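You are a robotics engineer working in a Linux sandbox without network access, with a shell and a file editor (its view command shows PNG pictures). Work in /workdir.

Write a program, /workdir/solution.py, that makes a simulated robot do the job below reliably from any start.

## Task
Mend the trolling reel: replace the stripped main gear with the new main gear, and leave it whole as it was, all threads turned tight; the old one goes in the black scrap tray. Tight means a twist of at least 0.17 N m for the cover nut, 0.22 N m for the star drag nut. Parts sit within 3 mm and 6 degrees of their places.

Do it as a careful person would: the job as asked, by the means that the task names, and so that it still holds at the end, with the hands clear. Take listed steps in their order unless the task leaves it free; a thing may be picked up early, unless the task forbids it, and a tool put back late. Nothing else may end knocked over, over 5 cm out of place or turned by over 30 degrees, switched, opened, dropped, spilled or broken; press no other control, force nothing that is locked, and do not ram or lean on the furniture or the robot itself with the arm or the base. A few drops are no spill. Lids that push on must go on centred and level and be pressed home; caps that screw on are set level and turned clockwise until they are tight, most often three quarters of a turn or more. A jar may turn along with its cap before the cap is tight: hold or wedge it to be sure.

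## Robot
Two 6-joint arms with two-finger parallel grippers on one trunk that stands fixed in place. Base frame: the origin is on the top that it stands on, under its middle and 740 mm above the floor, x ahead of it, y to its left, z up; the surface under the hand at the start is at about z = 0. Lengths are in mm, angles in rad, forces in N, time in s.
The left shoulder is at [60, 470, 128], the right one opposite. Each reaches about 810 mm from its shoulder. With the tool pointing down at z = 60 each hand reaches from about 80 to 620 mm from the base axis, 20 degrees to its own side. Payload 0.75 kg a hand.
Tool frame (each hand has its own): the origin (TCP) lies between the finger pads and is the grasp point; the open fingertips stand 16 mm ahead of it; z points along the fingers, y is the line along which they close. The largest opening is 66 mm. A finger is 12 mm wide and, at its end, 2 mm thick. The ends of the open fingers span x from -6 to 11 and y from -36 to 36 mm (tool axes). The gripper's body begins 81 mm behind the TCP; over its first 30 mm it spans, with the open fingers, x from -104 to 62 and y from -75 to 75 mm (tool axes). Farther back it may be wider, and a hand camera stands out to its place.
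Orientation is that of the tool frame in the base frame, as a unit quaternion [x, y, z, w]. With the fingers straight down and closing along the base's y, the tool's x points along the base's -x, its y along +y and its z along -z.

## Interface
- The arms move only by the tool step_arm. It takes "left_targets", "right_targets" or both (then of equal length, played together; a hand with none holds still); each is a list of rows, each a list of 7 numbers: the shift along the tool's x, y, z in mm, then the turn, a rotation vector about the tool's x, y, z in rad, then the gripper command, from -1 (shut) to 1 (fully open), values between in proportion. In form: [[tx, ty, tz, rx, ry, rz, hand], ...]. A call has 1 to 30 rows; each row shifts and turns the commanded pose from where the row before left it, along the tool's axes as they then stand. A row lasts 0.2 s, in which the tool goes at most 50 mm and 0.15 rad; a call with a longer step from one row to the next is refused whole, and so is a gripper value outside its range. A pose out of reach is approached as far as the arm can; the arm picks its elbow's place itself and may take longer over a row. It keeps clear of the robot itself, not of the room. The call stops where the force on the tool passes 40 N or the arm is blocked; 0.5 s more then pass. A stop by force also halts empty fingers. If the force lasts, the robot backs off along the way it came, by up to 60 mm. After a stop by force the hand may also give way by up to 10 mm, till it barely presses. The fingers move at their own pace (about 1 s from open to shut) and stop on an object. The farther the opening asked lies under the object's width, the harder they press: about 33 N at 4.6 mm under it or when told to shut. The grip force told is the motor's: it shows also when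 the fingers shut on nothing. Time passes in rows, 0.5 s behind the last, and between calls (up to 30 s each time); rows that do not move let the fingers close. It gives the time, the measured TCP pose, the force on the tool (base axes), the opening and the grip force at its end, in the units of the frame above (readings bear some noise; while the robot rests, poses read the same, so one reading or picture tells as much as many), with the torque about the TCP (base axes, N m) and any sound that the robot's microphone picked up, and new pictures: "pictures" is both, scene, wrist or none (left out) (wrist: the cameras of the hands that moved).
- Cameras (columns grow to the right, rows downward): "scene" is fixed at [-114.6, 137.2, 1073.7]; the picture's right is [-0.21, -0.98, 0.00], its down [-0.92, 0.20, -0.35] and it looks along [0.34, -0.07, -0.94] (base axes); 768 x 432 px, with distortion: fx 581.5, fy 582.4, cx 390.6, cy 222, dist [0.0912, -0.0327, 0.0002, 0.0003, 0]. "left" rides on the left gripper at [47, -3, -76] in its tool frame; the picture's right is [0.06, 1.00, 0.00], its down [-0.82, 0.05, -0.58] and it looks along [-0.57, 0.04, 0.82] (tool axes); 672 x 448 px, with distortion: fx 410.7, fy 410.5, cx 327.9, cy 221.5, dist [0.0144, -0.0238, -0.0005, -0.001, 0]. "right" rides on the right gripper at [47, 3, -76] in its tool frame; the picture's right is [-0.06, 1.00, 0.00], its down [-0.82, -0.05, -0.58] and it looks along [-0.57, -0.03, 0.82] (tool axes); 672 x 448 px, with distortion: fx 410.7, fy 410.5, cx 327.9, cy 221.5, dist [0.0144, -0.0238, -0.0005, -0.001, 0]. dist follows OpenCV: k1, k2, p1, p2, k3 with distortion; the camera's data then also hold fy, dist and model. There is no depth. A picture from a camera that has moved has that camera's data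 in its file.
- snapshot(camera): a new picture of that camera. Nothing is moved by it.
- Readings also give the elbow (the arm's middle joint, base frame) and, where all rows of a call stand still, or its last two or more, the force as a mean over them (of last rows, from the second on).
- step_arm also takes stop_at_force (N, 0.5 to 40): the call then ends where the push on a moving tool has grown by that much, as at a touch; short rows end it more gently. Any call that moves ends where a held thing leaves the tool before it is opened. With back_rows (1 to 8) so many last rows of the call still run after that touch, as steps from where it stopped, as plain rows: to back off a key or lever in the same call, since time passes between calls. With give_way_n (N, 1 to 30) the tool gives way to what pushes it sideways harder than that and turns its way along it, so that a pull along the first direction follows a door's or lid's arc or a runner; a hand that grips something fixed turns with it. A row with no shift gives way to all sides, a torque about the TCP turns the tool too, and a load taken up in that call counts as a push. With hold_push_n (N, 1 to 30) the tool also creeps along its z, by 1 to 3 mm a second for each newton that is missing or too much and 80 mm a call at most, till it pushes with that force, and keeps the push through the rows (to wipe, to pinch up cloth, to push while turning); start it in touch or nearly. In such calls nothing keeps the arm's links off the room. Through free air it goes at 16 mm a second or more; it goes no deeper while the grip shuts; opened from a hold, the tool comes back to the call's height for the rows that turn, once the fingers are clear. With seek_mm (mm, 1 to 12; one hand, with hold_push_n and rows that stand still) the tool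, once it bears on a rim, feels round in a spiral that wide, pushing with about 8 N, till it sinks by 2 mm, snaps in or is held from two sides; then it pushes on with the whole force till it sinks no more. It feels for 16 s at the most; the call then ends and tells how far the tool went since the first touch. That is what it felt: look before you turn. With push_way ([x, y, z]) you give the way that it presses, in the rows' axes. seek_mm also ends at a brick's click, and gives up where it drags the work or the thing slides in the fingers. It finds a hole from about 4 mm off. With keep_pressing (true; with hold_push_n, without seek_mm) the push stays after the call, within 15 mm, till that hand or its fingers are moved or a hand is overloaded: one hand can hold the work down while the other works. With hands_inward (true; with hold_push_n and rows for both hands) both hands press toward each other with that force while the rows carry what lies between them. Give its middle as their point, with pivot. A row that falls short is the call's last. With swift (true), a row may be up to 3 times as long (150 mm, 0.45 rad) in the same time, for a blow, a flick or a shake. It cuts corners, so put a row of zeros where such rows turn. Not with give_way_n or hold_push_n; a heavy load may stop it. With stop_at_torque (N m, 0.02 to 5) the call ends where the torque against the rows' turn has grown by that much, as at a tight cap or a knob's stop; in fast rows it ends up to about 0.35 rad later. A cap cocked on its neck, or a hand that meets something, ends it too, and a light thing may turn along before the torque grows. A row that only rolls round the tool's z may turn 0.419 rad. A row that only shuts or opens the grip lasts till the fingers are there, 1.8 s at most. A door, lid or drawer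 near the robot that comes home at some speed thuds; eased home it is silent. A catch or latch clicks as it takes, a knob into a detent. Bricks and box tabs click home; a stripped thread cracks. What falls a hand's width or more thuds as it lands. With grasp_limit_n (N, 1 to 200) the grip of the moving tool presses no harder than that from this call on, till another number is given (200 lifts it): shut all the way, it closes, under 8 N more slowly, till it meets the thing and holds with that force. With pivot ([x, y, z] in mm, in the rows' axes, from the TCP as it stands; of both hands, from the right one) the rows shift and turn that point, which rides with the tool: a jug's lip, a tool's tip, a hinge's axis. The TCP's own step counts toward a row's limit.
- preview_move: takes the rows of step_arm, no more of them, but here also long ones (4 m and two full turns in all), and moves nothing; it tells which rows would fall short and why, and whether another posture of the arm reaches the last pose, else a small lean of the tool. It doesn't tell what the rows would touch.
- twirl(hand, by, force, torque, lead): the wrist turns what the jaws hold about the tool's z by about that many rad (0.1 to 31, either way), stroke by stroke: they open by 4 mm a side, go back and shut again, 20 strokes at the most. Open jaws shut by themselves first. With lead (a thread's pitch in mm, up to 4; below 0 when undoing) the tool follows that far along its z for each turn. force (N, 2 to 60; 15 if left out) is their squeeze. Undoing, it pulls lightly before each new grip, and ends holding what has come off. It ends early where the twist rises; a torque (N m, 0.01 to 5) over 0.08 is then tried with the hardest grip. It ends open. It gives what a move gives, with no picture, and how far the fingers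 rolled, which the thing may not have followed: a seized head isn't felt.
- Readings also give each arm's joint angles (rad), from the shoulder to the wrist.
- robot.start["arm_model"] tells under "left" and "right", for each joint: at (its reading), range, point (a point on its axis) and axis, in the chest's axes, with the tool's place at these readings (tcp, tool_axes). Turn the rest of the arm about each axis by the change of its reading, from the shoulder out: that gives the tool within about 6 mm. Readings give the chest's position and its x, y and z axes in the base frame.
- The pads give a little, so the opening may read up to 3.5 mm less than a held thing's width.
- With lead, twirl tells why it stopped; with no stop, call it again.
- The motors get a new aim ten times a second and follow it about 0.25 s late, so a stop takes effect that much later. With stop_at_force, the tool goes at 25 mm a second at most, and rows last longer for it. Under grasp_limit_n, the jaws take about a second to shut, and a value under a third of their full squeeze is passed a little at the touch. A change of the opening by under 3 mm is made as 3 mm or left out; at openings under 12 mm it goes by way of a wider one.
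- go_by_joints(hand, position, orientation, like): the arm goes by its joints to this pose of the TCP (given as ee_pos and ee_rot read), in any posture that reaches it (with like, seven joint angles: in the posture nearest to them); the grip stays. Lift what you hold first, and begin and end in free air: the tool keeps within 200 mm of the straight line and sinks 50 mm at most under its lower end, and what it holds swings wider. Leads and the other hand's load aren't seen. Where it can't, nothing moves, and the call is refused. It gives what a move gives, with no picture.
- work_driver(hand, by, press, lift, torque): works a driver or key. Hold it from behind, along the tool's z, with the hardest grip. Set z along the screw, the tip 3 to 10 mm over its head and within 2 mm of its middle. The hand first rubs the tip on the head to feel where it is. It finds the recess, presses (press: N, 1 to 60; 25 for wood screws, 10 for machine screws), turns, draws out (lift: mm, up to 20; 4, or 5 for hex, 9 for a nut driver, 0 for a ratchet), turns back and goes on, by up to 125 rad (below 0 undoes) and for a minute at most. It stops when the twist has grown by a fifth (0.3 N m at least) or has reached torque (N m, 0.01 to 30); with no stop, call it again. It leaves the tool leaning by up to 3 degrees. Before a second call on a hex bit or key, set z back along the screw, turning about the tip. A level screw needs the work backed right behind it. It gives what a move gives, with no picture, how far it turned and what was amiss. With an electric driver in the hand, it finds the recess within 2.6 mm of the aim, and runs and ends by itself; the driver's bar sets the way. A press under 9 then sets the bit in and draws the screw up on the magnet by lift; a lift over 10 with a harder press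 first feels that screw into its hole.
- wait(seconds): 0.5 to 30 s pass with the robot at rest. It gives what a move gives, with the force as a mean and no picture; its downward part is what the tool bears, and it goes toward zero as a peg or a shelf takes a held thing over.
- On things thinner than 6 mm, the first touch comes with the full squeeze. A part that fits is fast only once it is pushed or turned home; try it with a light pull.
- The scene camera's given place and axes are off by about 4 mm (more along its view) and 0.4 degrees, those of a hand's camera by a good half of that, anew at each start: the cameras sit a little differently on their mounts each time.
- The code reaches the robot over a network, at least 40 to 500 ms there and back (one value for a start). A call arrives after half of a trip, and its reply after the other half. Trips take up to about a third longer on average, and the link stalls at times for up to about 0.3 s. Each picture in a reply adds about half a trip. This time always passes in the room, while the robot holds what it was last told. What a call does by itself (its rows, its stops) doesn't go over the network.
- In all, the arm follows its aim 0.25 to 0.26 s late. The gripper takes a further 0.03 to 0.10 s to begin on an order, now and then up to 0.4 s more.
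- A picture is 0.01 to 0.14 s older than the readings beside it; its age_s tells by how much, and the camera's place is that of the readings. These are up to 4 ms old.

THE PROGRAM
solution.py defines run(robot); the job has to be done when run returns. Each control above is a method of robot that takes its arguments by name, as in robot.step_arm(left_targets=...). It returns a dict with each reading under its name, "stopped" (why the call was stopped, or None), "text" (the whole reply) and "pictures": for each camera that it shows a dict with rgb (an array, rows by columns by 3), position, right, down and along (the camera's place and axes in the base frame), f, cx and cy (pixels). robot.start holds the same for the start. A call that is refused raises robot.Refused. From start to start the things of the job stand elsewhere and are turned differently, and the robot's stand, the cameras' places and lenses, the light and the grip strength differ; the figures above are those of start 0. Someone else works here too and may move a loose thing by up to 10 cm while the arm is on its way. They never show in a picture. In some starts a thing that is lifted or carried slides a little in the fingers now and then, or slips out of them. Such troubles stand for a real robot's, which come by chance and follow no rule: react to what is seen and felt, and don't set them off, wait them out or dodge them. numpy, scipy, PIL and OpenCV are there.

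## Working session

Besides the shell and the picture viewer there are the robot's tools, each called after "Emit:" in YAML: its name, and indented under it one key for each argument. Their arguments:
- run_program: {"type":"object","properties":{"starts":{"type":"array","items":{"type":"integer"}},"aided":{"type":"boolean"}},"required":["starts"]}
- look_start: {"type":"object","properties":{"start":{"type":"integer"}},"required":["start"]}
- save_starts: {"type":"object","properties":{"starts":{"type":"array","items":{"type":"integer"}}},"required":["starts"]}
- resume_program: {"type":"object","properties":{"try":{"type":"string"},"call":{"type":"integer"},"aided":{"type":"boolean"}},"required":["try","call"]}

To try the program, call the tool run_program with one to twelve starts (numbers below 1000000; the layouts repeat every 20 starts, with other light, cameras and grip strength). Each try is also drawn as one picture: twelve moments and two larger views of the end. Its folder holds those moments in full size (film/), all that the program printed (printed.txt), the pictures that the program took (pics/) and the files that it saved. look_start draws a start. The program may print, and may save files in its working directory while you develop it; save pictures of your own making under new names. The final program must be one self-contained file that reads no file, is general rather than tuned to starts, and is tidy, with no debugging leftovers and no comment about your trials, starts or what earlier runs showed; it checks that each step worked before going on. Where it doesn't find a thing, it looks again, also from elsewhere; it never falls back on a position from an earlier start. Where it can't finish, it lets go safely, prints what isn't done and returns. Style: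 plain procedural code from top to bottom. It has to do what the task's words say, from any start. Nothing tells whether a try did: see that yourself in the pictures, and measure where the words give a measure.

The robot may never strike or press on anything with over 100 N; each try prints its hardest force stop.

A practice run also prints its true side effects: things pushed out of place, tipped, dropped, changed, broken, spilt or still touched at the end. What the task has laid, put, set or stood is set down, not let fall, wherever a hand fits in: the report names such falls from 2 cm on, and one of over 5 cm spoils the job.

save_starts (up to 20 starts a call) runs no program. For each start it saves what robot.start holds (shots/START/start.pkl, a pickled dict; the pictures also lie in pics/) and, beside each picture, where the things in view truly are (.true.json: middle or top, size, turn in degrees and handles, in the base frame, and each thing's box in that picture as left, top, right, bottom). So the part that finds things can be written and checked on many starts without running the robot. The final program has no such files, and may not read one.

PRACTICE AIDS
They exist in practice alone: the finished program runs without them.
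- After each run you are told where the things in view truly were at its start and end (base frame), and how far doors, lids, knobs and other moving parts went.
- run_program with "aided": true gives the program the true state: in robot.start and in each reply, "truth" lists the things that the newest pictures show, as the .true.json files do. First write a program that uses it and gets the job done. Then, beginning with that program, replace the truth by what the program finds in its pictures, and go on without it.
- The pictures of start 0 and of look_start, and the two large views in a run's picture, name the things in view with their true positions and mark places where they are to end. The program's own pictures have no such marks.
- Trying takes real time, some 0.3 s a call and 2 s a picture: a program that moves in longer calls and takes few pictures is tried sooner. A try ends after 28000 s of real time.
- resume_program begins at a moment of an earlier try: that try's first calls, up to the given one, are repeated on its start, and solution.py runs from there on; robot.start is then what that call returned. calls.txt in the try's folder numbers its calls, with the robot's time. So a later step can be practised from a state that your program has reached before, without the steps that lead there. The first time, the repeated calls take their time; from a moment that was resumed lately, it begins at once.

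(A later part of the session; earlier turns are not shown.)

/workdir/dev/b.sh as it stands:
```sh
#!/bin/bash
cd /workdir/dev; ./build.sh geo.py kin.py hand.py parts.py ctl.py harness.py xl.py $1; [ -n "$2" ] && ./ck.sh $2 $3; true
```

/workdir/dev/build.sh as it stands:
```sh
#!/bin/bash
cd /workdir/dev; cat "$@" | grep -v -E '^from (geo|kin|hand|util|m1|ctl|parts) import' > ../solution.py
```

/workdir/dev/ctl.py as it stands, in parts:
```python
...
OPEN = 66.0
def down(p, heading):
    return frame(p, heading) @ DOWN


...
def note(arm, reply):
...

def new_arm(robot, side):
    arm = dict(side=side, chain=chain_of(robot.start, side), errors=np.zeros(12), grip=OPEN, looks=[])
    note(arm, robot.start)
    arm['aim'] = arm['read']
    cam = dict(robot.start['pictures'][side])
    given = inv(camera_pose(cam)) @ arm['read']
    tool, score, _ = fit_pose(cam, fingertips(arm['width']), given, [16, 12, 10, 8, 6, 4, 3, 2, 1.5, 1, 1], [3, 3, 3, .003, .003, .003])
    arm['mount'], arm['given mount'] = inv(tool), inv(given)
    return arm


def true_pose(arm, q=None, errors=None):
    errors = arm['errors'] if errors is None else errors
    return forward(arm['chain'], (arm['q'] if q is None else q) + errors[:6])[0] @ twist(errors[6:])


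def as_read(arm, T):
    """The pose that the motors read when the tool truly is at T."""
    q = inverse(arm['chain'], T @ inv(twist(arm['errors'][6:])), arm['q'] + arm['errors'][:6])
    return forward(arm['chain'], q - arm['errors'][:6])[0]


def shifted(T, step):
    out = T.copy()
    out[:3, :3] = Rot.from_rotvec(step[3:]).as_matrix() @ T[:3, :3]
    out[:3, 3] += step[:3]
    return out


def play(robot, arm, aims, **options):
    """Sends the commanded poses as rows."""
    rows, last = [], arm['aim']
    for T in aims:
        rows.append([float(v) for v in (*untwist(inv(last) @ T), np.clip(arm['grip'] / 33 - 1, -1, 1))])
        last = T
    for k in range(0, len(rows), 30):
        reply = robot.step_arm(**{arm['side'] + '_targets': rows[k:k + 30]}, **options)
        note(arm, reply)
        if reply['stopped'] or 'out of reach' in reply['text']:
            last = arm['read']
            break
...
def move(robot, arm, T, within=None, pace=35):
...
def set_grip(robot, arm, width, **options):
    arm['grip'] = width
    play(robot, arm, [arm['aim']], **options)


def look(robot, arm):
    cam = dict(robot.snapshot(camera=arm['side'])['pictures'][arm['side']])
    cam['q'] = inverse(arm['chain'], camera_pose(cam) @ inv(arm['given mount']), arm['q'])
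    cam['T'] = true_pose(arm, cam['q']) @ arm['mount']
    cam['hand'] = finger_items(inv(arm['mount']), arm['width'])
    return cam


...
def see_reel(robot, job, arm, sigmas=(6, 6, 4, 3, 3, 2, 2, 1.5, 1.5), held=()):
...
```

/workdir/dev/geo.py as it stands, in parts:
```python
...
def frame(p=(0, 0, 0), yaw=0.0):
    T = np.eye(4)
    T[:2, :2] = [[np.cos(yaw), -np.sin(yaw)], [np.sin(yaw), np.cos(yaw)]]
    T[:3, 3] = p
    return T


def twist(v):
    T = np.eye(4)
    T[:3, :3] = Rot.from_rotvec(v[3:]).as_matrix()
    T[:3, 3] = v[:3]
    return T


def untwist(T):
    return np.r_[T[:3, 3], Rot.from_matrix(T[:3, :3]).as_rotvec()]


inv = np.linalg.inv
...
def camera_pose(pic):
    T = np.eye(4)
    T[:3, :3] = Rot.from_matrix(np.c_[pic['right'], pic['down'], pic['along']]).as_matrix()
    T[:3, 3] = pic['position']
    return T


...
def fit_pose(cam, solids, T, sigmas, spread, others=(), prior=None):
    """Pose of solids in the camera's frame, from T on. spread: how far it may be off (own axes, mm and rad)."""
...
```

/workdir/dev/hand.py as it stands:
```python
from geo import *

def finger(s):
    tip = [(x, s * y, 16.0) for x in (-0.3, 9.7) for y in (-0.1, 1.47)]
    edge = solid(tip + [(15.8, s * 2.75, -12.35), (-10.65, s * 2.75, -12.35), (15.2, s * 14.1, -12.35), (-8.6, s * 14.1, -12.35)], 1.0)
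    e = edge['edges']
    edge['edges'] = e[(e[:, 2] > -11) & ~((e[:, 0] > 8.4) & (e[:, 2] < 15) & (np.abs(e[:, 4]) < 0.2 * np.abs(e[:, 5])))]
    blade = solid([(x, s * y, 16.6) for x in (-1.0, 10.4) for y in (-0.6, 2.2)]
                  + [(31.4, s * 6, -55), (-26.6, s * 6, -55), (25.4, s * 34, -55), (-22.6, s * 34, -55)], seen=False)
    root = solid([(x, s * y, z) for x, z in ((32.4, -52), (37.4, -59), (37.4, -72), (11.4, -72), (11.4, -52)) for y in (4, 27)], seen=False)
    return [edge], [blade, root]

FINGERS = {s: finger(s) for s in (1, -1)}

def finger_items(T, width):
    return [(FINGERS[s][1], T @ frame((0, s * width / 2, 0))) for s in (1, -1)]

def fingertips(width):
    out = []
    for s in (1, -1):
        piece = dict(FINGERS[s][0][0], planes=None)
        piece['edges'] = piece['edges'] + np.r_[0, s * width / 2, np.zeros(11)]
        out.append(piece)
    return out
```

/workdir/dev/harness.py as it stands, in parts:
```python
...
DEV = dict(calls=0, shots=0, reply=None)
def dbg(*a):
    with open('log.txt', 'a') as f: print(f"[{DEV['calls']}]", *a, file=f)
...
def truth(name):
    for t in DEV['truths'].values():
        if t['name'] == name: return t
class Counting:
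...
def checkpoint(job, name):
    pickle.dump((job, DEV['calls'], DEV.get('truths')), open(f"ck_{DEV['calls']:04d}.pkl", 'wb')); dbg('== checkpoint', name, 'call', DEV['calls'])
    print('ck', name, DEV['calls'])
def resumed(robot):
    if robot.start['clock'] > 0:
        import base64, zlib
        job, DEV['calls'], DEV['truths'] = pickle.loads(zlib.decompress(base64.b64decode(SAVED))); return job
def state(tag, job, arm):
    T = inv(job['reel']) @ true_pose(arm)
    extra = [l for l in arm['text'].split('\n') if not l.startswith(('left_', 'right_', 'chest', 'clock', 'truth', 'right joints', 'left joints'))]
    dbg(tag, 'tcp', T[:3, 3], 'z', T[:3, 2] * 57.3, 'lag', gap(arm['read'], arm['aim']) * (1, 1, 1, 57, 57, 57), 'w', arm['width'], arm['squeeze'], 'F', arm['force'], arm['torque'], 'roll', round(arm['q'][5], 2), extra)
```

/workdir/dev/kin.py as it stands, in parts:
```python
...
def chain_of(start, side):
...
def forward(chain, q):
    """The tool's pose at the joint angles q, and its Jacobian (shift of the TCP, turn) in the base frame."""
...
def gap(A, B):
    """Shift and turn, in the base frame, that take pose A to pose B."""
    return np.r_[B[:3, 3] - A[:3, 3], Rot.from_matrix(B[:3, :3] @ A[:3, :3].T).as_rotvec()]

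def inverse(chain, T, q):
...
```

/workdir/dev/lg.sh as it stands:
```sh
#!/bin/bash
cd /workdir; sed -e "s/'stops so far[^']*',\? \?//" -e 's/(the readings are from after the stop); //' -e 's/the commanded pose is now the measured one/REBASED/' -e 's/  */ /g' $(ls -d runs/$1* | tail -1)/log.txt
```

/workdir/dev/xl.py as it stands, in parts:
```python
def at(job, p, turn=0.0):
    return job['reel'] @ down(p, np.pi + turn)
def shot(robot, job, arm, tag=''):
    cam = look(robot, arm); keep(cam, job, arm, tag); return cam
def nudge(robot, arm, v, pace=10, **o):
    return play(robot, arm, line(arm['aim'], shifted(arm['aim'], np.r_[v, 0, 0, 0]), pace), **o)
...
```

View /workdir/v/a.png

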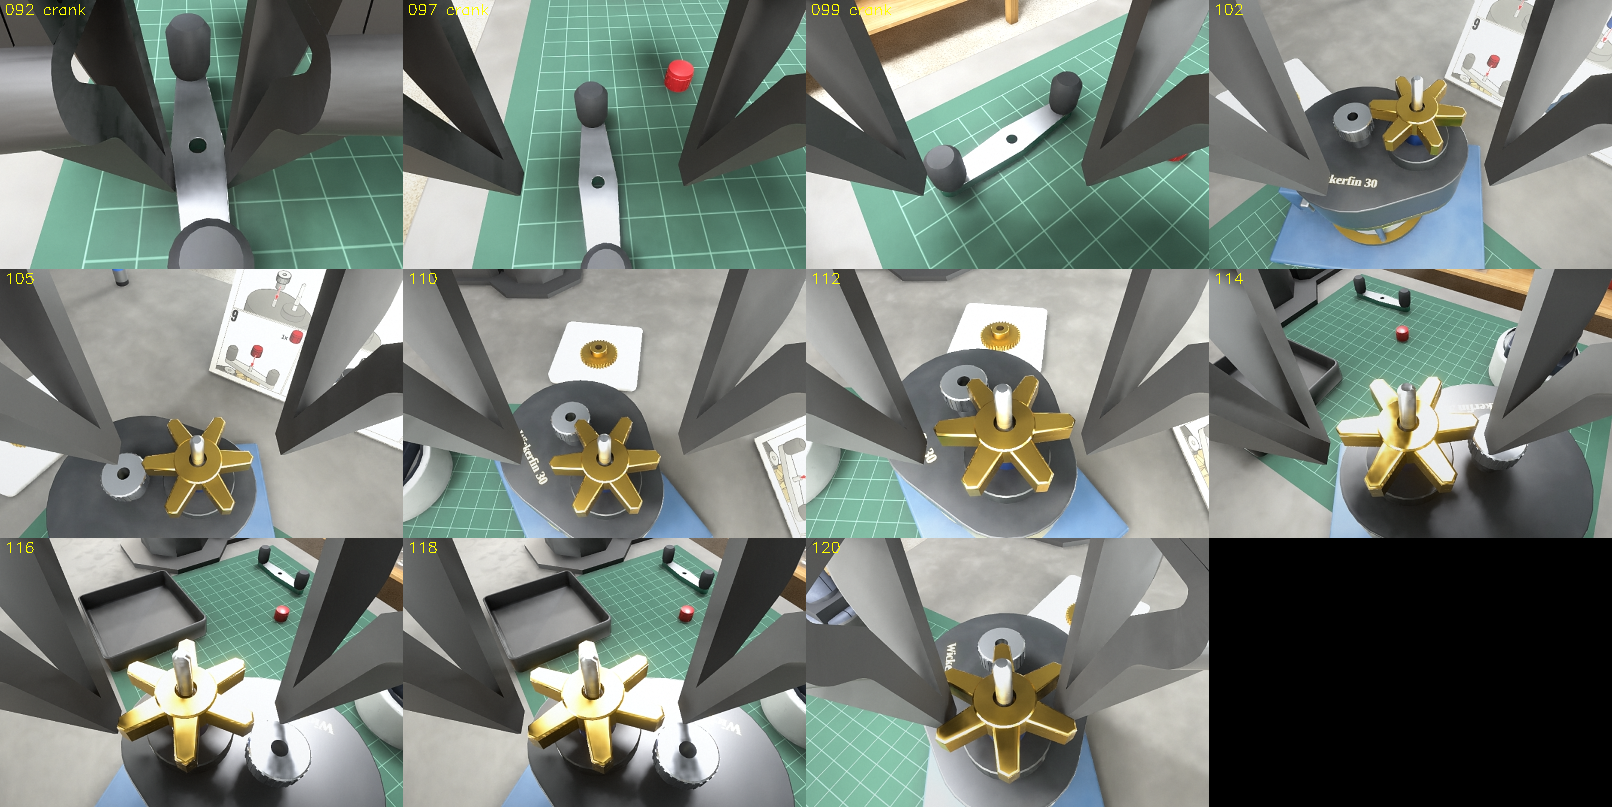

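```bash
cd /workdir/dev; cat >> xl.py <<'E'
def roll(robot, arm, by, lead=0.0, step=0.4, **o):
    n = int(abs(by) / step) + 1
    return play(robot, arm, [arm['aim'] @ frame((0, 0, lead * by / 2 / np.pi * k / n), by * k / n) for k in range(1, n + 1)], **o)
def tr(name):
    t = truth(name); return (t['centre'], t['yaw'], t['tilt'])
def settle(robot, arm, T, within=.7):
    goal = as_read(arm, T)
    for _ in range(6):
        miss = gap(arm['read'], goal)
        if np.linalg.norm(miss[:2]) < within and abs(miss[2]) < 1.5 * within:
            break
        play(robot, arm, [shifted(arm['aim'], miss * (.8, .8, .8, .6, .6, .6))] * 2)
E
cat > x4.py <<'E'
def run(robot):
    robot = Counting(robot); job = resumed(robot); arm = job['right']
    roll(robot, arm, np.pi); state('back', job, arm)
    for k in range(3):
        set_grip(robot, arm, 0); state('grip', job, arm)
        for i in range(5):
            roll(robot, arm, -np.pi / 3, 2); state('roll', job, arm); shot(robot, job, arm) if i == 2 else robot.snapshot(camera='scene'); dbg(tr('star drag nut'))
        nudge(robot, arm, (0, 0, 12), 3); state('pull', job, arm); robot.snapshot(camera='scene'); dbg(tr('star drag nut'))
        checkpoint(job, 'pulled')
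        nudge(robot, arm, (0, 0, -12), 3); state('back', job, arm)
        set_grip(robot, arm, 66); state('open', job, arm)
        roll(robot, arm, 5 * np.pi / 3); state('back', job, arm)
E
./b.sh x4.py 010 112
```

```text
(no output)
```

Emit:
resume_program:
  try: "010_start0"
  call: 112
  aided: true

```text
start 0: the program ran to its end; ended at 205 s after 49 calls; force stops 0; side effects: troll star is still touched; picture: runs/011_start0/film.png
truly, at the start (base frame, mm): trolling reel middle [218.0, -14.0, 96.0], turned -55.0 degrees; new main gear middle [213.0, 205.0, 13.0], turned -97.0 degrees; side cover middle [219.0, -16.0, 117.0], turned -55.0 degrees; reel crank middle [236.0, -38.0, 187.0], turned -55.0 degrees; cover nut middle [213.0, -6.0, 142.0], turned -55.0 degrees; star drag nut middle [236.0, -38.0, 164.0], turned -55.0 degrees; crank cap middle [236.0, -38.0, 189.0], turned -55.0 degrees; black scrap tray top [200.0, -279.0, 4.0], turned -89.0 degrees; gear change leaflet middle [523.0, -143.0, 133.0], turned -87.0 degrees; black scrap tray middle [200.0, -279.0, 15.0], turned -89.0 degrees; decoy motor middle [530.0, 340.0, 27.0], turned 102.0 degrees; white spares tray middle [213.0, 205.0, 8.0], turned -97.0 degrees
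truly, at the end (base frame, mm): trolling reel middle [230.0, -20.0, 96.0], turned -51.0 degrees; new main gear middle [213.0, 205.0, 13.0], turned -97.0 degrees; side cover middle [231.0, -22.0, 117.0], turned -51.0 degrees; spacer sleeve middle [249.0, -43.0, 150.0], turned -51.0 degrees; reel crank middle [-46.0, -272.0, 18.0], turned -88.0 degrees; cover nut middle [223.0, -12.0, 143.0], turned -52.0 degrees; star drag nut middle [249.0, -43.0, 166.0], turned -70.0 degrees; crank cap middle [18.0, -188.0, 9.0], turned -99.0 degrees; black scrap tray top [200.0, -279.0, 4.0], turned -89.0 degrees; black scrap tray middle [200.0, -279.0, 15.0], turned -89.0 degrees; white spares tray middle [213.0, 205.0, 8.0], turned -97.0 degrees; gear change leaflet middle [523.0, -143.0, 133.0], turned -87.0 degrees; decoy motor middle [530.0, 340.0, 27.0], turned 102.0 degrees
ck pulled 126
ck pulled 142
ck pulled 158
```

```bash
cd /workdir/dev; ./lg.sh
```

```text
[113] back tcp [ 0.69 -2. 173.87] z [ 0.76 -1.11 -57.28] lag [-0.02 0.86 4.62 0.84 -0.6 -0.18] w 65.9 0.0 F [0.2 3.8 2.3] [-0.2 0.03 0.02] roll 2.67 []
[114] grip tcp [ 0.8 -1.84 173.77] z [ 0.73 -0.99 -57.29] lag [-0.22 0.86 4.72 0.76 -0.52 0.06] w 54.6 32.4 F [0.6 0.7 3.6] [-0.18 -0.1 0. ] roll 2.67 []
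[115] roll tcp [ 1.81 0.36 173.65] z [ 0.46 -0.56 -57.3 ] lag [-1.91 0.05 5.16 0.47 -0.47 1.12] w 54.6 32.8 F [2.2 5.1 0.9] [-0.59 0.14 -0.06] roll 1.64 []
[116] ([235.0, -39.0, 164.0], 4.0, 0)
[117] roll tcp [ 0.09 2.01 173.95] z [ 0.18 -0.17 -57.3 ] lag [-1.59 -1.85 5.19 0.22 -0.26 1.06] w 54.6 32.8 F [2.3 8. 0.2] [-0.54 -0.2 -0.07] roll 0.6 []
[118] ([235.0, -39.0, 164.0], 64.0, 0)
[119] roll tcp [ -2.2 1.39 173.77] z [ 0.09 -0.2 -57.3 ] lag [ 0.22 -2.56 5.72 0.2 -0.14 0.56] w 54.6 33.1 F [-1.4 1.2 0.2] [ 0.35 -0.52 -0.06] roll -0.45 []
[120] ([235.0, -39.0, 165.0], 125.0, 0)
[121] roll tcp [ -2.84 -0.48 174.05] z [ 0.25 -0.9 -57.29] lag [ 1.43 -1.67 5.75 0.57 -0.49 0.43] w 54.6 32.3 F [-0.8 -3. 1.3] [ 0.47 -0.38 -0.05] roll -1.5 []
[122] ([235.0, -39.0, 165.0], -175.0, 0)
[123] roll tcp [ -1.51 -1.96 174.18] z [ 0.78 -1.21 -57.28] lag [ 1.24 -0.17 5.99 0.99 -0.49 0.47] w 54.6 32.8 F [-0.8 0.8 2.9] [-0.26 -0.35 -0.05] roll -2.55 []
[124] ([235.0, -39.0, 165.0], -115.0, 0)
[125] pull tcp [ -0.55 -2.89 174.47] z [ 1.12 -2.41 -57.24] lag [ 1.44 1.13 17.69 1.94 -1.27 0.3 ] w 54.6 32.8 F [ -3.9 -7.6 -16.3] [ 0.43 -0.03 -0.05] roll -2.56 []
[126] ([235.0, -40.0, 165.0], -115.0, 0)
[126] == checkpoint pulled call 126
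[127] back tcp [ -0.6 -2.98 174.25] z [ 0.71 -1.8 -57.27] lag [ 1.54 1.13 5.89 1.26 -1. 0.31] w 54.6 33.2 F [1.6 3.2 9. ] [-0.56 -0.01 0. ] roll -2.56 []
[128] open tcp [ 0.23 -0.42 174.05] z [ 0.54 -1.26 -57.28] lag [-1.06 0.33 6.09 0.8 -0.66 0.11] w 65.5 0.0 F [1.3 2.7 4.4] [-0.09 0.13 0.05] roll -2.56 []
[129] back tcp [ 0.6 -2.31 173.95] z [ 0.7 -1.36 -57.28] lag [ 0.34 0.93 6.19 0.93 -0.84 -0.19] w 65.5 0.0 F [-0.9 -1.4 0.8] [ 0.01 -0.08 0. ] roll 2.67 []
[130] grip tcp [ 0.8 -2.2 173.97] z [ 0.83 -1.44 -57.28] lag [ 0.14 1.03 6.19 1.09 -0.83 0.05] w 54.6 33.1 F [-1.1 -1.2 -0.3] [ 0.03 -0.19 -0.02] roll 2.67 []
[131] roll tcp [ 1.67 -0.86 174.18] z [ 0.77 -0.9 -57.29] lag [-0.75 0.62 6.32 0.91 -0.57 0.64] w 54.6 32.4 F [1.5 3.5 2.2] [-0.45 0.05 -0.04] roll 1.64 []
[132] ([235.0, -40.0, 165.0], -56.0, 0)
[133] roll tcp [ 0.93 0.58 174.16] z [ 0.4 -0.61 -57.3 ] lag [-0.83 -0.39 6.65 0.64 -0.48 0.94] w 54.6 32.9 F [-0.5 1.8 -2.1] [-0.53 -0.26 -0.06] roll 0.59 []
[134] ([235.0, -40.0, 165.0], 4.0, 0)
[135] roll tcp [ -0.85 0.32 174.44] z [ 0.21 -0.77 -57.29] lag [ 0.38 -0.89 6.69 0.61 -0.53 0.47] w 54.6 33.3 F [-1.3 1.6 -0.6] [ 0.22 -0.65 -0.06] roll -0.46 []
[136] ([235.0, -40.0, 166.0], 64.0, 0)
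[137] roll tcp [ -1.54 -0.91 174.54] z [ 0.39 -1.24 -57.29] lag [ 1.09 -0.4 6.92 0.88 -0.68 0.42] w 54.6 32.5 F [-2.9 -4.4 -3.4] [ 0.38 -0.29 -0.1 ] roll -1.51 []
[138] ([235.0, -40.0, 166.0], 124.0, 0)
[139] roll tcp [ -0.79 -2.34 174.67] z [ 0.81 -1.46 -57.28] lag [ 1.2 0.59 7.15 1.17 -0.68 0.79] w 54.6 32.7 F [-1.2 -1.7 0.6] [-0.31 -0.34 -0.08] roll -2.55 []
[140] ([235.0, -40.0, 166.0], -176.0, 0)
[141] pull tcp [ -0.69 -2.91 174.97] z [ 1.19 -2.55 -57.23] lag [ 1.6 0.99 18.85 2.08 -1.35 0.41] w 54.6 33.5 F [ -4.3 -7.4 -17. ] [ 0.4 -0.01 -0.05] roll -2.55 []
[142] ([235.0, -41.0, 166.0], -176.0, 0)
[142] == checkpoint pulled call 142
[143] back tcp [ -0.66 -3.05 174.76] z [ 0.9 -1.97 -57.26] lag [ 1.7 1.09 7.05 1.51 -1.04 0.31] w 54.6 33.0 F [1.4 3.8 8.7] [-0.56 -0.01 0.01] roll -2.56 []
[144] open tcp [ -0.74 -1.42 174.36] z [ 0.71 -1.43 -57.28] lag [ 0.4 0.09 7.45 1.05 -0.71 0.32] w 65.5 0.0 F [0.7 3.4 2.3] [-0.14 0.17 0.02] roll -2.56 []
[145] back tcp [ 0.53 -1.89 172.57] z [ 0.83 -1.45 -57.28] lag [ 0.1 0.59 9.25 1.09 -0.83 -0.19] w 65.5 0.0 F [2.8 5.9 3. ] [-0.2 0.13 0. ] roll 2.67 []
[146] grip tcp [ 0.07 -2.18 172.47] z [ 0.83 -1.44 -57.28] lag [ 0.6 0.39 9.35 1.09 -0.83 -0.03] w 54.2 32.9 F [ 0.1 0.9 -0.2] [0.17 0.05 0.03] roll 2.67 []
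[147] roll tcp [ 0.7 -2.24 172.58] z [ 0.91 -1.39 -57.28] lag [ 1.02 0.59 9.59 1.3 -0.89 0.63] w 54.2 33.3 F [-1. -2.1 -0.9] [ 0.36 -0.28 -0.04] roll 1.64 []
[148] ([235.0, -41.0, 166.0], -117.0, 0)
[149] roll tcp [ 1.43 1.79 172.72] z [ 0.23 -0.8 -57.29] lag [-2.07 -0.72 9.72 0.59 -0.73 0.69] w 45.6 33.0 F [-0.9 -0.5 -2.5] [ 0.25 -0.09 -0.04] roll 0.59 []
[150] ([234.0, -45.0, 166.0], -78.0, 0)
[151] roll tcp [ -5.08 -3.03 173.78] z [ 0.11 -1.37 -57.28] lag [ 5.64 -2.43 8.95 0.86 -1.08 -0.19] w 45.6 33.4 F [-1. 2.3 0.9] [-0.62 0.29 0.01] roll -0.46 []
[152] ([234.0, -47.0, 167.0], -10.0, 0)
[153] roll tcp [ 1.45 -3.81 173.87] z [ 1.11 -2.24 -57.25] lag [ 1.85 3.66 9.29 2.1 -1.09 1.69] w 45.2 31.7 F [-3.2 -6.7 3.3] [ 0.19 -0.26 -0.17] roll -1.48 []
[154] ([244.0, -45.0, 167.0], 48.0, 0)
[155] roll tcp [ 10.25 -1.68 174.28] z [ 2.02 -2.51 -57.21] lag [-5.64 9.16 9.32 2.78 -0.81 2.06] w 45.2 32.1 F [-0.6 -6.3 6.7] [-0.49 -0.28 -0.13] roll -2.54 []
[156] ([248.0, -41.0, 167.0], 109.0, 0)
[157] pull tcp [ 10.02 -0.44 175.12] z [ 2.33 -2.73 -57.19] lag [-6.54 8.26 20.52 3.13 -0.81 1.36] w 45.2 32.2 F [ -4.7 -15.1 -17.4] [ 0.06 -0.26 -0.05] roll -2.55 []
[158] ([249.0, -39.0, 167.0], 110.0, 0)
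[158] == checkpoint pulled call 158
[159] back tcp [ 9.87 1.23 174.47] z [ 1.64 -1.9 -57.24] lag [-7.84 7.16 9.12 2.09 -0.53 1.49] w 45.2 32.3 F [2.6 0. 7.1] [-0.6 -0.24 -0.05] roll -2.55 []
[160] open tcp [ 1.78 -1.83 174.73] z [ 1.26 -1.61 -57.26] lag [-0.64 2.36 8.82 1.6 -0.54 0.45] w 65.9 0.0 F [-0.6 0. 0.1] [-0.22 0.05 0. ] roll -2.55 []
[161] back tcp [ 3.43 1.15 175.47] z [ 0.77 -1.13 -57.28] lag [-4.04 1.16 8.02 0.84 -0.6 -0.02] w 65.9 0.1 F [ 1. 0.7 -2.2] [0.03 0.14 0.08] roll 2.66 []
```

```bash
cd /workdir/dev; cat >> xl.py <<'E'
def spin(robot, arm, by, x, lead=0.0, step=0.3, **o):
    n = int(abs(by) / step) + 1
    return play(robot, arm, [arm['aim'] @ frame((x, 0, lead * by / 2 / np.pi * k / n), by * k / n) @ frame((-x, 0, 0)) for k in range(1, n + 1)], **o)
def vis(cam, arm):
    return (inv(cam['reel']) @ inv(arm['mount']))[:3, 3]
E
cat > x5.py <<'E'
def run(robot):
    robot = Counting(robot); job = resumed(robot); arm = job['right']
    nudge(robot, arm, (0, 0, 45))
    for w, p, turn in ((0, (-40, -35), -np.pi / 2), (30, (-40, -35), -np.pi / 2), (66, (-68, 0), 0)):
        set_grip(robot, arm, w)
        move(robot, arm, at(job, (*p, 220), turn)); move(robot, arm, at(job, (*p, 166), turn), within=1); nudge(robot, arm, (0, 0, -8))
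        nudge(robot, arm, (0, 0, -20), 2, stop_at_force=4); state('touch', job, arm); dbg(vis(see_reel(robot, job, arm), arm))
        move(robot, arm, at(job, (*p, 220), turn))
    G = frame((-4.3, 0, 0))
    a0 = -np.pi
    move(robot, arm, at(job, (0, 0, 215), -1.6)); move(robot, arm, at(job, (0, 0, 215), a0) @ G, within=1)
    for k in range(6):
        z = 177.5 + 1.04 * k
        move(robot, arm, at(job, (0, 0, z), a0) @ G, within=.6, pace=10); state('at', job, arm)
        set_grip(robot, arm, 0); state('grip', job, arm); shot(robot, job, arm)
        spin(robot, arm, -5 * np.pi / 3, 4.3, 1.25); state('roll', job, arm); shot(robot, job, arm); dbg(tr('star drag nut'), tr('trolling reel'))
        checkpoint(job, 'rolled')
        if k >= 2:
            z0 = arm['read'][2, 3]; nudge(robot, arm, (0, 0, 8), 3); state('pull', job, arm)
            if arm['read'][2, 3] > z0 + 2: break
            nudge(robot, arm, (0, 0, -8), 3)
        set_grip(robot, arm, 66); spin(robot, arm, 5 * np.pi / 3, 4.3)
    nudge(robot, arm, (0, 0, 32), 5); state('up', job, arm); shot(robot, job, arm); dbg(tr('star drag nut'), tr('trolling reel'))
    checkpoint(job, 'star up')
E
./b.sh x5.py 010 112
```

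```text
(no output)
```

Emit:
resume_program:
  try: "010_start0"
  call: 112
  aided: true

```text
start 0: the program ran to its end; ended at 360 s after 124 calls; force stops 0; side effects: none; picture: runs/012_start0/film.png
truly, at the start (base frame, mm): trolling reel middle [218.0, -14.0, 96.0], turned -55.0 degrees; new main gear middle [213.0, 205.0, 13.0], turned -97.0 degrees; side cover middle [219.0, -16.0, 117.0], turned -55.0 degrees; reel crank middle [236.0, -38.0, 187.0], turned -55.0 degrees; cover nut middle [213.0, -6.0, 142.0], turned -55.0 degrees; star drag nut middle [236.0, -38.0, 164.0], turned -55.0 degrees; crank cap middle [236.0, -38.0, 189.0], turned -55.0 degrees; black scrap tray top [200.0, -279.0, 4.0], turned -89.0 degrees; gear change leaflet middle [523.0, -143.0, 133.0], turned -87.0 degrees; black scrap tray middle [200.0, -279.0, 15.0], turned -89.0 degrees; decoy motor middle [530.0, 340.0, 27.0], turned 102.0 degrees; white spares tray middle [213.0, 205.0, 8.0], turned -97.0 degrees
truly, at the end (base frame, mm): trolling reel middle [219.0, -15.0, 96.0], turned -55.0 degrees; new main gear middle [213.0, 205.0, 13.0], turned -97.0 degrees; side cover middle [220.0, -17.0, 117.0], turned -55.0 degrees; spacer sleeve middle [236.0, -40.0, 150.0], turned -55.0 degrees; reel crank middle [-46.0, -272.0, 18.0], turned -88.0 degrees; cover nut middle [213.0, -7.0, 142.0], turned -55.0 degrees; star drag nut middle [236.0, -40.0, 170.0], turned -56.0 degrees; crank cap middle [18.0, -188.0, 9.0], turned -99.0 degrees; black scrap tray top [200.0, -279.0, 4.0], turned -89.0 degrees; black scrap tray middle [200.0, -279.0, 15.0], turned -89.0 degrees; gear change leaflet middle [523.0, -143.0, 133.0], turned -87.0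 degrees; white spares tray middle [213.0, 205.0, 8.0], turned -97.0 degrees; decoy motor middle [530.0, 340.0, 27.0], turned 102.0 degrees
ck rolled 159
ck rolled 172
ck rolled 185
ck rolled 200
ck rolled 215
ck rolled 230
ck star up 236
```

```bash
cd /workdir/dev; ./lg.sh
```

```text
[120] touch tcp [-39.88 -35.68 148.79] z [ -0.44 0.46 -57.3 ] lag [0. 0. 0. 0. 0. 0.] w 0.0 25.8 F [1.9 5.3 4.4] [-0.19 0.09 0.01] roll 0.7 ["stopped in row 10 (right hand): the force on the tool changed by as much as was asked; the commanded pose now lies on the row's line, as far along as the tool got"]
[121] see 0.8 [-0.52 0.09 1.33 -0.28 -0.24 -0.3 ] [-0.36 -0.03 1.22 -0.23 -0.17 -0.28]
[121] [-39.42 -35.96 147.52]
[128] touch tcp [-41.92 -38.2 155.73] z [ -0.1 0.28 -57.3 ] lag [0. 0. 0. 0. 0. 0.] w 30.0 0.1 F [-1.2 -2.8 -1.2] [ 0.17 -0.09 0. ] roll 0.7 ["stopped in row 6 (right hand): the force on the tool changed by as much as was asked; the commanded pose now lies on the row's line, as far along as the tool got"]
[129] see 0.78 [-0.11 0.21 1.29 -0.15 -0.01 -0.11] [-0.07 0.12 1.2 -0.14 0.01 -0.1 ]
[129] [-42.11 -38.49 154.4 ]
[138] touch tcp [-68.11 -0.39 149.05] z [ -0.16 0.2 -57.3 ] lag [0. 0. 0. 0. 0. 0.] w 65.9 0.0 F [2.1 6. 4.5] [-0.31 0.1 0. ] roll -0.88 ["stopped in row 10 (right hand): the force on the tool changed by as much as was asked; the commanded pose now lies on the row's line, as far along as the tool got"]
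[139] see 0.81 [ 0.11 0.68 1.27 0.16 -0.01 0.52] [ 0.07 0.36 0.95 0.15 -0. 0.52]
[139] [-67.93 -1.19 147.82]
[155] at tcp [ 3.2 0.45 180.19] z [ -0.35 0.54 -57.3 ] lag [ 4.06 0.49 -4.51 -1.24 0.4 -0.13] w 65.9 0.1 F [1.2 2.5 2.2] [-0.22 0.14 0. ] roll 2.14 []
[156] grip tcp [ 2.79 -0.84 179.39] z [ -0.19 -0.02 -57.3 ] lag [ 5.36 0.89 -3.71 -0.8 0.04 -0.3 ] w 37.1 33.1 F [-3.9 -6.8 2.1] [ 0. -0.07 0.06] roll 2.14 []
[158] roll tcp [ 0.35 -3.39 181.03] z [ 0.06 -0.29 -57.3 ] lag [ 4.12 0.92 -4.08 -0.46 0.1 1.99] w 36.7 32.5 F [0.2 1. 6.7] [-0.1 0.32 -0.02] roll -3.05 []
[159] ([236.0, -39.0, 165.0], -117.0, 0) ([218.0, -14.0, 96.0], -55.0, 0)
[159] == checkpoint rolled call 159
[168] at tcp [ 4.16 1.11 182.89] z [ -0.35 0.53 -57.3 ] lag [ 3.92 0.73 -2.62 -0.76 0.22 1.53] w 65.9 0.1 F [2. 3.2 2.6] [-0.17 0.11 0. ] roll 2.14 []
[169] grip tcp [ 2.95 -0.94 182.72] z [ -0.15 0.39 -57.3 ] lag [ 6.32 0.93 -2.42 -0.51 0.21 1.27] w 35.9 33.0 F [0.8 3. 4.5] [-0.28 0.03 0. ] roll 2.14 []
[171] roll tcp [ 0.54 -3.63 183.96] z [ 0.19 -0.07 -57.3 ] lag [ 5.18 0.93 -2.41 -0.01 0.17 3.29] w 35.5 33.1 F [2.4 4. 6.6] [-0.29 0.02 -0.05] roll -3.05 []
[172] ([236.0, -39.0, 166.0], -177.0, 0) ([218.0, -14.0, 96.0], -55.0, 0)
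[172] == checkpoint rolled call 172
[181] at tcp [ 4.43 -0.28 182.47] z [ -0.4 0.12 -57.3 ] lag [ 5.55 1.49 -1.07 -0.48 -0.19 2.89] w 65.5 0.1 F [0.1 1.2 0.1] [-0.17 0.15 0. ] roll 2.13 []
[182] grip tcp [ 2.93 -0.93 182.96] z [ 0.05 0.51 -57.3 ] lag [ 6.95 0.69 -1.47 -0.32 0.37 3.09] w 36.3 33.0 F [-0.1 2. 1.5] [-0.21 -0.07 -0.04] roll 2.14 []
[184] roll tcp [ 0.31 -3.59 184.09] z [ 0.31 0.04 -57.3 ] lag [ 5.92 0.37 -1.36 0.1 0.29 4.71] w 35.9 32.9 F [ 0.2 -0.4 0.5] [-0.16 -0.1 -0.02] roll -3.06 []
[185] ([236.0, -39.0, 167.0], 124.0, 0) ([218.0, -14.0, 96.0], -55.0, 0)
[185] == checkpoint rolled call 185
[186] pull tcp [ 0.59 -3.9 184.28] z [ 0.52 -0.43 -57.3 ] lag [6.02 0.77 6.44 0.54 0.03 4.6 ] w 35.9 32.3 F [ -2.3 -4.6 -14. ] [ 0.14 -0.03 -0.03] roll -3.06 []
[196] at tcp [ 5.63 -0.62 183.73] z [ -0.09 0.28 -57.3 ] lag [ 6.9 2.05 -2.56 -0.35 0.54 4.42] w 65.9 0.1 F [-2.8 -5.4 -3.6] [ 0.22 -0.07 -0.01] roll 2.14 []
[197] grip tcp [ 3.54 -1.35 185.89] z [ -0.3 0.18 -57.3 ] lag [ 8.7 0.75 -4.76 -0.46 0.34 4.32] w 35.5 33.0 F [-1.1 -1.1 1.5] [ 0.06 0.02 -0.06] roll 2.14 []
[199] roll tcp [ 0.83 -4.07 187.07] z [ 0.29 -0.18 -57.3 ] lag [ 7.8 0.34 -4.62 0.21 0.53 6.6 ] w 35.5 32.9 F [1.6 3.4 7.8] [-0.49 0.04 -0.03] roll -3.05 []
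[200] ([235.0, -39.0, 168.0], 63.0, 0) ([218.0, -15.0, 96.0], -55.0, 0)
[200] == checkpoint rolled call 200
[201] pull tcp [ 0.84 -4.08 187.16] z [ 0.18 -0.18 -57.3 ] lag [7.8 0.34 3.28 0.12 0.46 6.44] w 35.5 33.0 F [ -2.2 -1.7 -10.9] [ 0.23 -0.12 -0.07] roll -3.05 []
[211] at tcp [ 4.42 -0.28 183.47] z [ -0.4 0.13 -57.3 ] lag [6.09 1.89 1.11 0.26 0.34 6.47] w 65.9 0.0 F [-1. 0.8 0.4] [-0.17 0.01 -0.01] roll 2.14 []
[212] grip tcp [ 3.28 -1.17 184.51] z [ -0.14 0.13 -57.3 ] lag [7.49 1.49 0.11 0.45 0.5 6.21] w 36.3 33.6 F [-3. -5.2 -6.1] [ 0.15 -0.21 -0.01] roll 2.14 []
[214] roll tcp [ 0.74 -3.9 186.51] z [ -0.06 -0.4 -57.3 ] lag [ 6.52 1.02 -0.64 0.82 0.25 8.48] w 35.9 32.9 F [1.5 2.5 3.3] [-0.34 0.11 -0.02] roll -3.05 []
[215] ([236.0, -39.0, 169.0], 3.0, 0) ([218.0, -15.0, 96.0], -55.0, 0)
[215] == checkpoint rolled call 215
[216] pull tcp [ 1.14 -4.53 186.64] z [ 0.27 -0.64 -57.3 ] lag [6.82 1.72 7.26 1.23 0.25 8.47] w 35.9 33.4 F [ -3.6 -6.8 -18.2] [ 0.24 0. -0.04] roll -3.05 []
[226] at tcp [ 4.4 0.22 185.68] z [ -0.45 0.48 -57.3 ] lag [ 9.45 2.39 -5.37 -0.29 0.74 7.47] w 65.9 0.1 F [-3.1 -4.4 -2.1] [-0.09 -0.05 0.06] roll 2.14 []
[227] grip tcp [ 3.99 -1.42 186.46] z [ -0.39 -0.13 -57.3 ] lag [11.05 2.99 -6.17 0.13 0.3 7.55] w 35.9 32.7 F [ -4.6 -10.4 -0.5] [ 0.1 -0.16 0. ] roll 2.14 []
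[229] roll tcp [ 1.34 -4.06 188.16] z [ 0.39 -0.54 -57.3 ] lag [10.09 2.33 -6.52 0.98 0.59 9.57] w 35.5 32.5 F [-2. -2.7 8.5] [-0.56 0.05 -0.06] roll -3.05 []
[230] ([236.0, -40.0, 170.0], -57.0, 0) ([218.0, -15.0, 96.0], -55.0, 0)
[230] == checkpoint rolled call 230
[231] pull tcp [ 1.34 -4.06 188.26] z [ 0.29 -0.42 -57.3 ] lag [10.09 2.33 1.38 0.82 0.62 9.48] w 35.5 33.5 F [ -4.5 -8.9 -12.8] [ 0.18 -0.16 -0.08] roll -3.05 []
[235] up tcp [ 3.26 2.16 212.41] z [ 0.1 -0.09 -57.3 ] lag [8.51 0.37 0.96 0.57 0.59 9.13] w 65.5 0.1 F [-1.6 -2.9 -3.4] [ 0.2 -0.08 0.01] roll 2.17 []
[236] ([236.0, -40.0, 170.0], -56.0, 0) ([219.0, -15.0, 96.0], -55.0, 0)
[236] == checkpoint star up call 236
```

```bash
cd /workdir/dev; python3 - <<'E'
s=open('ctl.py').read()
a=s.index('def new_arm'); b=s.index('def look(')
new='''def new_arm(robot, side):
    arm = dict(side=side, chain=chain_of(robot.start, side), errors=np.zeros(12), grip=OPEN, looks=[],
               droop=np.array([0, -0.012, -0.002, 0, 0, 0]), trim=np.zeros(6), slack=0.008, way=1)
    note(arm, robot.start)
    arm['aim'], arm['goal'] = arm['read'], arm['q']
    cam = dict(robot.start['pictures'][side])
    given = inv(camera_pose(cam)) @ arm['read']
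    tool, score, _ = fit_pose(cam, fingertips(arm['width']), given, [16, 12, 10, 8, 6, 4, 3, 2, 1.5, 1, 1], [3, 3, 3, .003, .003, .003])
    arm['mount'], arm['given mount'] = inv(tool), inv(given)
    return arm


def true_pose(arm, q=None, errors=None):
    errors = arm['errors'] if errors is None else errors
    return forward(arm['chain'], (arm['q'] if q is None else q) + errors[:6])[0] @ twist(errors[6:])


def joints_for(arm, T, near):
    """The angles that the motors read when the tool truly is at T."""
    return inverse(arm['chain'], T @ inv(twist(arm['errors'][6:])), near + arm['errors'][:6]) - arm['errors'][:6]


def shifted(T, step):
    out = T.copy()
    out[:3, :3] = Rot.from_rotvec(step[3:]).as_matrix() @ T[:3, :3]
    out[:3, 3] += step[:3]
    return out


def line(A, B, pace):
    step = gap(A, B)
    n = int(max(np.linalg.norm(step[:3]) / pace, np.linalg.norm(step[3:]) / 0.12)) + 1
    return [shifted(A, step * k / n) for k in range(1, n + 1)]


def play(robot, arm, aims, **options):
    """Sends the commanded poses as rows. Tells whether all of them ran."""
    rows = [[float(v) for v in (*untwist(inv(A) @ B), np.clip(arm['grip'] / 33 - 1, -1, 1))] for A, B in zip([arm['aim']] + aims, aims)]
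    for k in range(0, len(rows), 30):
        note(arm, robot.step_arm(**{arm['side'] + '_targets': rows[k:k + 30]}, **options))
        if arm['stopped'] or 'out of reach' in arm['text']:
            arm['aim'], arm['goal'] = arm['read'], arm['q']
            return False
    arm['aim'] = aims[-1]
    return True


def follow(robot, arm, poses, **options):
    """Leads the tool through true poses, allowing for the joints' droop and the shoulder's slack."""
    aims, turning = [arm['aim']], arm['q'][1]
    for T in poses:
        q = arm['goal'] = joints_for(arm, T, arm['goal'])
        if (q[1] - turning) * arm['way'] < -0.002:
            arm['way'] *= -1
        turning = turning + arm['way'] * max((q[1] - turning) * arm['way'], 0)
        aim = forward(arm['chain'], q + arm['droop'] + arm['trim'] + np.eye(6)[1] * arm['way'] * arm['slack'])[0]
        step = gap(aims[-1], aim)
        aims += [aim] if max(np.linalg.norm(step[:3]) / 49, np.linalg.norm(step[3:]) / 0.149) < 1 else line(aims[-1], aim, 40)
    return play(robot, arm, aims[1:], **options)


def wanted(arm):
    return true_pose(arm, arm['goal'])


def settle(robot, arm, T, within):
    for n in range(8):
        miss = gap(true_pose(arm), T)
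        if np.linalg.norm(miss[:3] * (1, 1, 0.5)) < within * (1 + 0.08 * n):
            break
        arm['trim'] = np.clip(arm['trim'] + 0.7 * (joints_for(arm, T, arm['q']) - arm['q']), -0.035, 0.035)
        follow(robot, arm, [T, T])
    DEV.setdefault('settle', []).append((n, *gap(true_pose(arm), T)))


def move(robot, arm, T, within=None, pace=35):
    poses = line(wanted(arm), T, pace)
    if np.linalg.norm(gap(wanted(arm), T)[:3]) > 60:
        arm['trim'] = np.zeros(6)
    if pace > 10 and within:
        poses[-1:] = line(([wanted(arm)] + poses)[-2], T, 10)
    follow(robot, arm, poses)
    if within:
        settle(robot, arm, T, within)


def feel_slack(robot, arm):
    """Nods the shoulder to measure how far it trails either way."""
    q, lags = arm['goal'], []
    for ends in ((0, -0.06), (-0.06, 0)):
        play(robot, arm, [forward(arm['chain'], q + np.eye(6)[1] * a)[0] for a in np.linspace(*ends, 12)])
        lags.append(q[1] + ends[1] - arm['q'][1])
    arm['droop'][1], arm['slack'], arm['way'], arm['trim'] = np.mean(lags), max(0.4 * (lags[1] - lags[0]), 0), 1, np.zeros(6)
    dbg('slack', np.multiply(lags, 1000))


def set_grip(robot, arm, width, **options):
    arm['grip'] = width
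    play(robot, arm, [arm['aim']], **options)


'''
open('ctl.py','w').write(s[:a]+new+s[b:])
E
cat > x6.py <<'E'
def run(robot):
    robot = Counting(robot); rng = np.random.default_rng(1)
    for side, c, hd in (('right', (200, -30, 270), 1.7), ('right', (0, -250, 80), 1.5), ('right', (300, -450, 80), 0), ('left', (200, 250, 100), -1)):
        arm = DEV.setdefault(side, None) or new_arm(robot, side); first = DEV[side] is None; DEV[side] = arm
        move(robot, arm, down((*c[:2], 280), hd)); move(robot, arm, down(c, hd))
        feel_slack(robot, arm)
        DEV['settle'] = []; e0 = []
        for k in range(16):
            T = down(np.array(c) + rng.uniform(-20, 20, 3) * (1, 1, .5) * (1 if k % 2 else .2), hd + rng.uniform(-.3, .3))
            move(robot, arm, T, pace=10); e0.append(gap(true_pose(arm), T)); settle(robot, arm, T, 0.6)
        S = np.array(DEV['settle']); print(side, c, 'first', np.std(e0, 0)[:3], 'n', S[:, 0].astype(int), 'rms', np.sqrt((S[:, 1:] ** 2).mean(0)) * (1, 1, 1, 57, 57, 57), 'max', np.abs(S[:, 1:4]).max(0), arm['droop'][1] * 1e3, arm['slack'] * 1e3)
        move(robot, arm, down((*c[:2], 280), hd))
E
./build.sh geo.py kin.py hand.py parts.py ctl.py harness.py x6.py
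```

```text
(no output)
```

Emit:
run_program:
  starts: [0,7]

```text
start 0: the program ran to its end; ended at 383 s after 290 calls; force stops 0; side effects: none; picture: runs/013_start0/film.png
truly, at the start (base frame, mm): trolling reel middle [218.0, -14.0, 96.0], turned -55.0 degrees; new main gear middle [213.0, 205.0, 13.0], turned -97.0 degrees; side cover middle [219.0, -16.0, 117.0], turned -55.0 degrees; reel crank middle [236.0, -38.0, 187.0], turned -55.0 degrees; cover nut middle [213.0, -6.0, 142.0], turned -55.0 degrees; star drag nut middle [236.0, -38.0, 164.0], turned -55.0 degrees; crank cap middle [236.0, -38.0, 189.0], turned -55.0 degrees; black scrap tray top [200.0, -279.0, 4.0], turned -89.0 degrees; gear change leaflet middle [523.0, -143.0, 133.0], turned -87.0 degrees; black scrap tray middle [200.0, -279.0, 15.0], turned -89.0 degrees; decoy motor middle [530.0, 340.0, 27.0], turned 102.0 degrees; white spares tray middle [213.0, 205.0, 8.0], turned -97.0 degrees
truly, at the end (base frame, mm): trolling reel middle [218.0, -14.0, 96.0], turned -55.0 degrees; new main gear middle [213.0, 205.0, 13.0], turned -97.0 degrees; side cover middle [219.0, -16.0, 117.0], turned -55.0 degrees; reel crank middle [236.0, -38.0, 187.0], turned -55.0 degrees; cover nut middle [213.0, -6.0, 142.0], turned -55.0 degrees; star drag nut middle [236.0, -38.0, 164.0], turned -55.0 degrees; crank cap middle [236.0, -38.0, 189.0], turned -55.0 degrees; black scrap tray top [200.0, -279.0, 4.0], turned -89.0 degrees; white spares tray middle [213.0, 205.0, 8.0], turned -97.0 degrees; black scrap tray middle [200.0, -279.0, 15.0], turned -89.0 degrees; gear change leaflet middle [523.0, -143.0, 133.0], turned -87.0 degrees; decoy motor middle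 [530.0, 340.0, 27.0], turned 102.0 degrees
right (200, -30, 270) first [1.48 0.79 2.51] n [5 2 2 2 2 0 3 2 7 2 2 5 1 7 1 2] rms [0.49 0.26 0.82 0.16 0.11 0.21] max [1.64 0.54 1.77] -10.958409075943337 11.163439236614781
right (0, -250, 80) first [1.2  3.05 2.59] n [3 3 7 1 7 2 7 6 2 2 2 1 4 4 7 2] rms [0.19 0.35 0.75 0.2  0.11 0.14] max [0.42 0.58 1.57] -2.345323512110531 9.34896221540602
right (300, -450, 80) first [2.46 1.28 2.32] n [1 1 5 1 3 1 2 5 1 2 2 7 7 6 5 2] rms [0.37 0.29 0.51 0.17 0.16 0.17] max [0.71 0.49 1.11] -1.0926600118298102 7.913265106260758
left (200, 250, 100) first [1.39 2.15 1.44] n [2 6 2 4 1 6 1 1 2 7 7 2 2 1 2 1] rms [0.27 0.45 0.62 0.14 0.14 0.18] max [0.56 1.04 1.07] -4.825406570145615 6.15654538650593

start 7: the program ran to its end; ended at 422 s after 341 calls; force stops 0; side effects: none; picture: runs/013_start7/film.png
truly, at the start (base frame, mm): trolling reel middle [174.0, 7.0, 96.0], turned -75.0 degrees; new main gear middle [141.0, 279.0, 13.0], turned -59.0 degrees; side cover middle [175.0, 5.0, 117.0], turned -75.0 degrees; spacer sleeve middle [182.0, -22.0, 150.0], turned -75.0 degrees; reel crank middle [182.0, -22.0, 187.0], turned -75.0 degrees; cover nut middle [171.0, 17.0, 142.0], turned -75.0 degrees; star drag nut middle [182.0, -22.0, 164.0], turned -75.0 degrees; crank cap middle [182.0, -22.0, 189.0], turned -75.0 degrees; black scrap tray top [143.0, -233.0, 4.0], turned -89.0 degrees; gear change leaflet middle [468.0, -102.0, 133.0], turned -93.0 degrees; black scrap tray middle [143.0, -233.0, 15.0], turned -89.0 degrees; decoy motor middle [480.0, 390.0, 27.0], turned 102.0 degrees; white spares tray middle [141.0, 279.0, 8.0], turned -59.0 degrees
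truly, at the end (base frame, mm): trolling reel middle [174.0, 7.0, 96.0], turned -75.0 degrees; new main gear middle [141.0, 279.0, 13.0], turned -59.0 degrees; side cover middle [175.0, 5.0, 117.0], turned -75.0 degrees; spacer sleeve middle [182.0, -22.0, 150.0], turned -75.0 degrees; reel crank middle [182.0, -22.0, 187.0], turned -75.0 degrees; cover nut middle [171.0, 17.0, 142.0], turned -75.0 degrees; star drag nut middle [182.0, -22.0, 164.0], turned -75.0 degrees; crank cap middle [182.0, -22.0, 189.0], turned -75.0 degrees; black scrap tray top [143.0, -233.0, 4.0], turned -89.0 degrees; white spares tray middle [141.0, 279.0, 8.0], turned -59.0 degrees; black scrap tray middle [143.0, -233.0, 15.0], turned -89.0 degrees; decoy motor middle [480.0, 390.0, 27.0], turned 102.0 degrees; gear change leaflet middle [468.0, -102.0, 133.0], turned -93.0 degrees
right (200, -30, 270) first [1.02 1.   2.76] n [5 5 5 1 4 5 2 7 4 4 6 1 7 4 7 7] rms [0.38 0.38 1.01 0.17 0.12 0.13] max [0.63 0.9  3.11] -17.561269107778276 13.797018509213999
right (0, -250, 80) first [1.21 3.34 2.1 ] n [2 1 7 2 2 6 1 5 3 7 2 2 3 3 3 3] rms [0.45 0.37 0.37 0.16 0.1  0.23] max [0.75 0.61 0.71] -4.511871157617864 5.041462937277386
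right (300, -450, 80) first [3.06 1.   2.3 ] n [5 5 5 2 2 0 2 3 7 5 7 3 6 6 1 2] rms [0.46 0.33 0.47 0.12 0.19 0.22] max [0.98 0.6  0.88] -4.803635467845985 7.93267278989569
left (200, 250, 100) first [1.28 2.48 2.28] n [2 1 3 0 7 1 2 5 7 7 3 7 3 7 5 2] rms [0.34 0.55 0.64 0.15 0.14 0.17] max [0.65 0.97 1.63] -4.389823919974168 9.06891508061114
```

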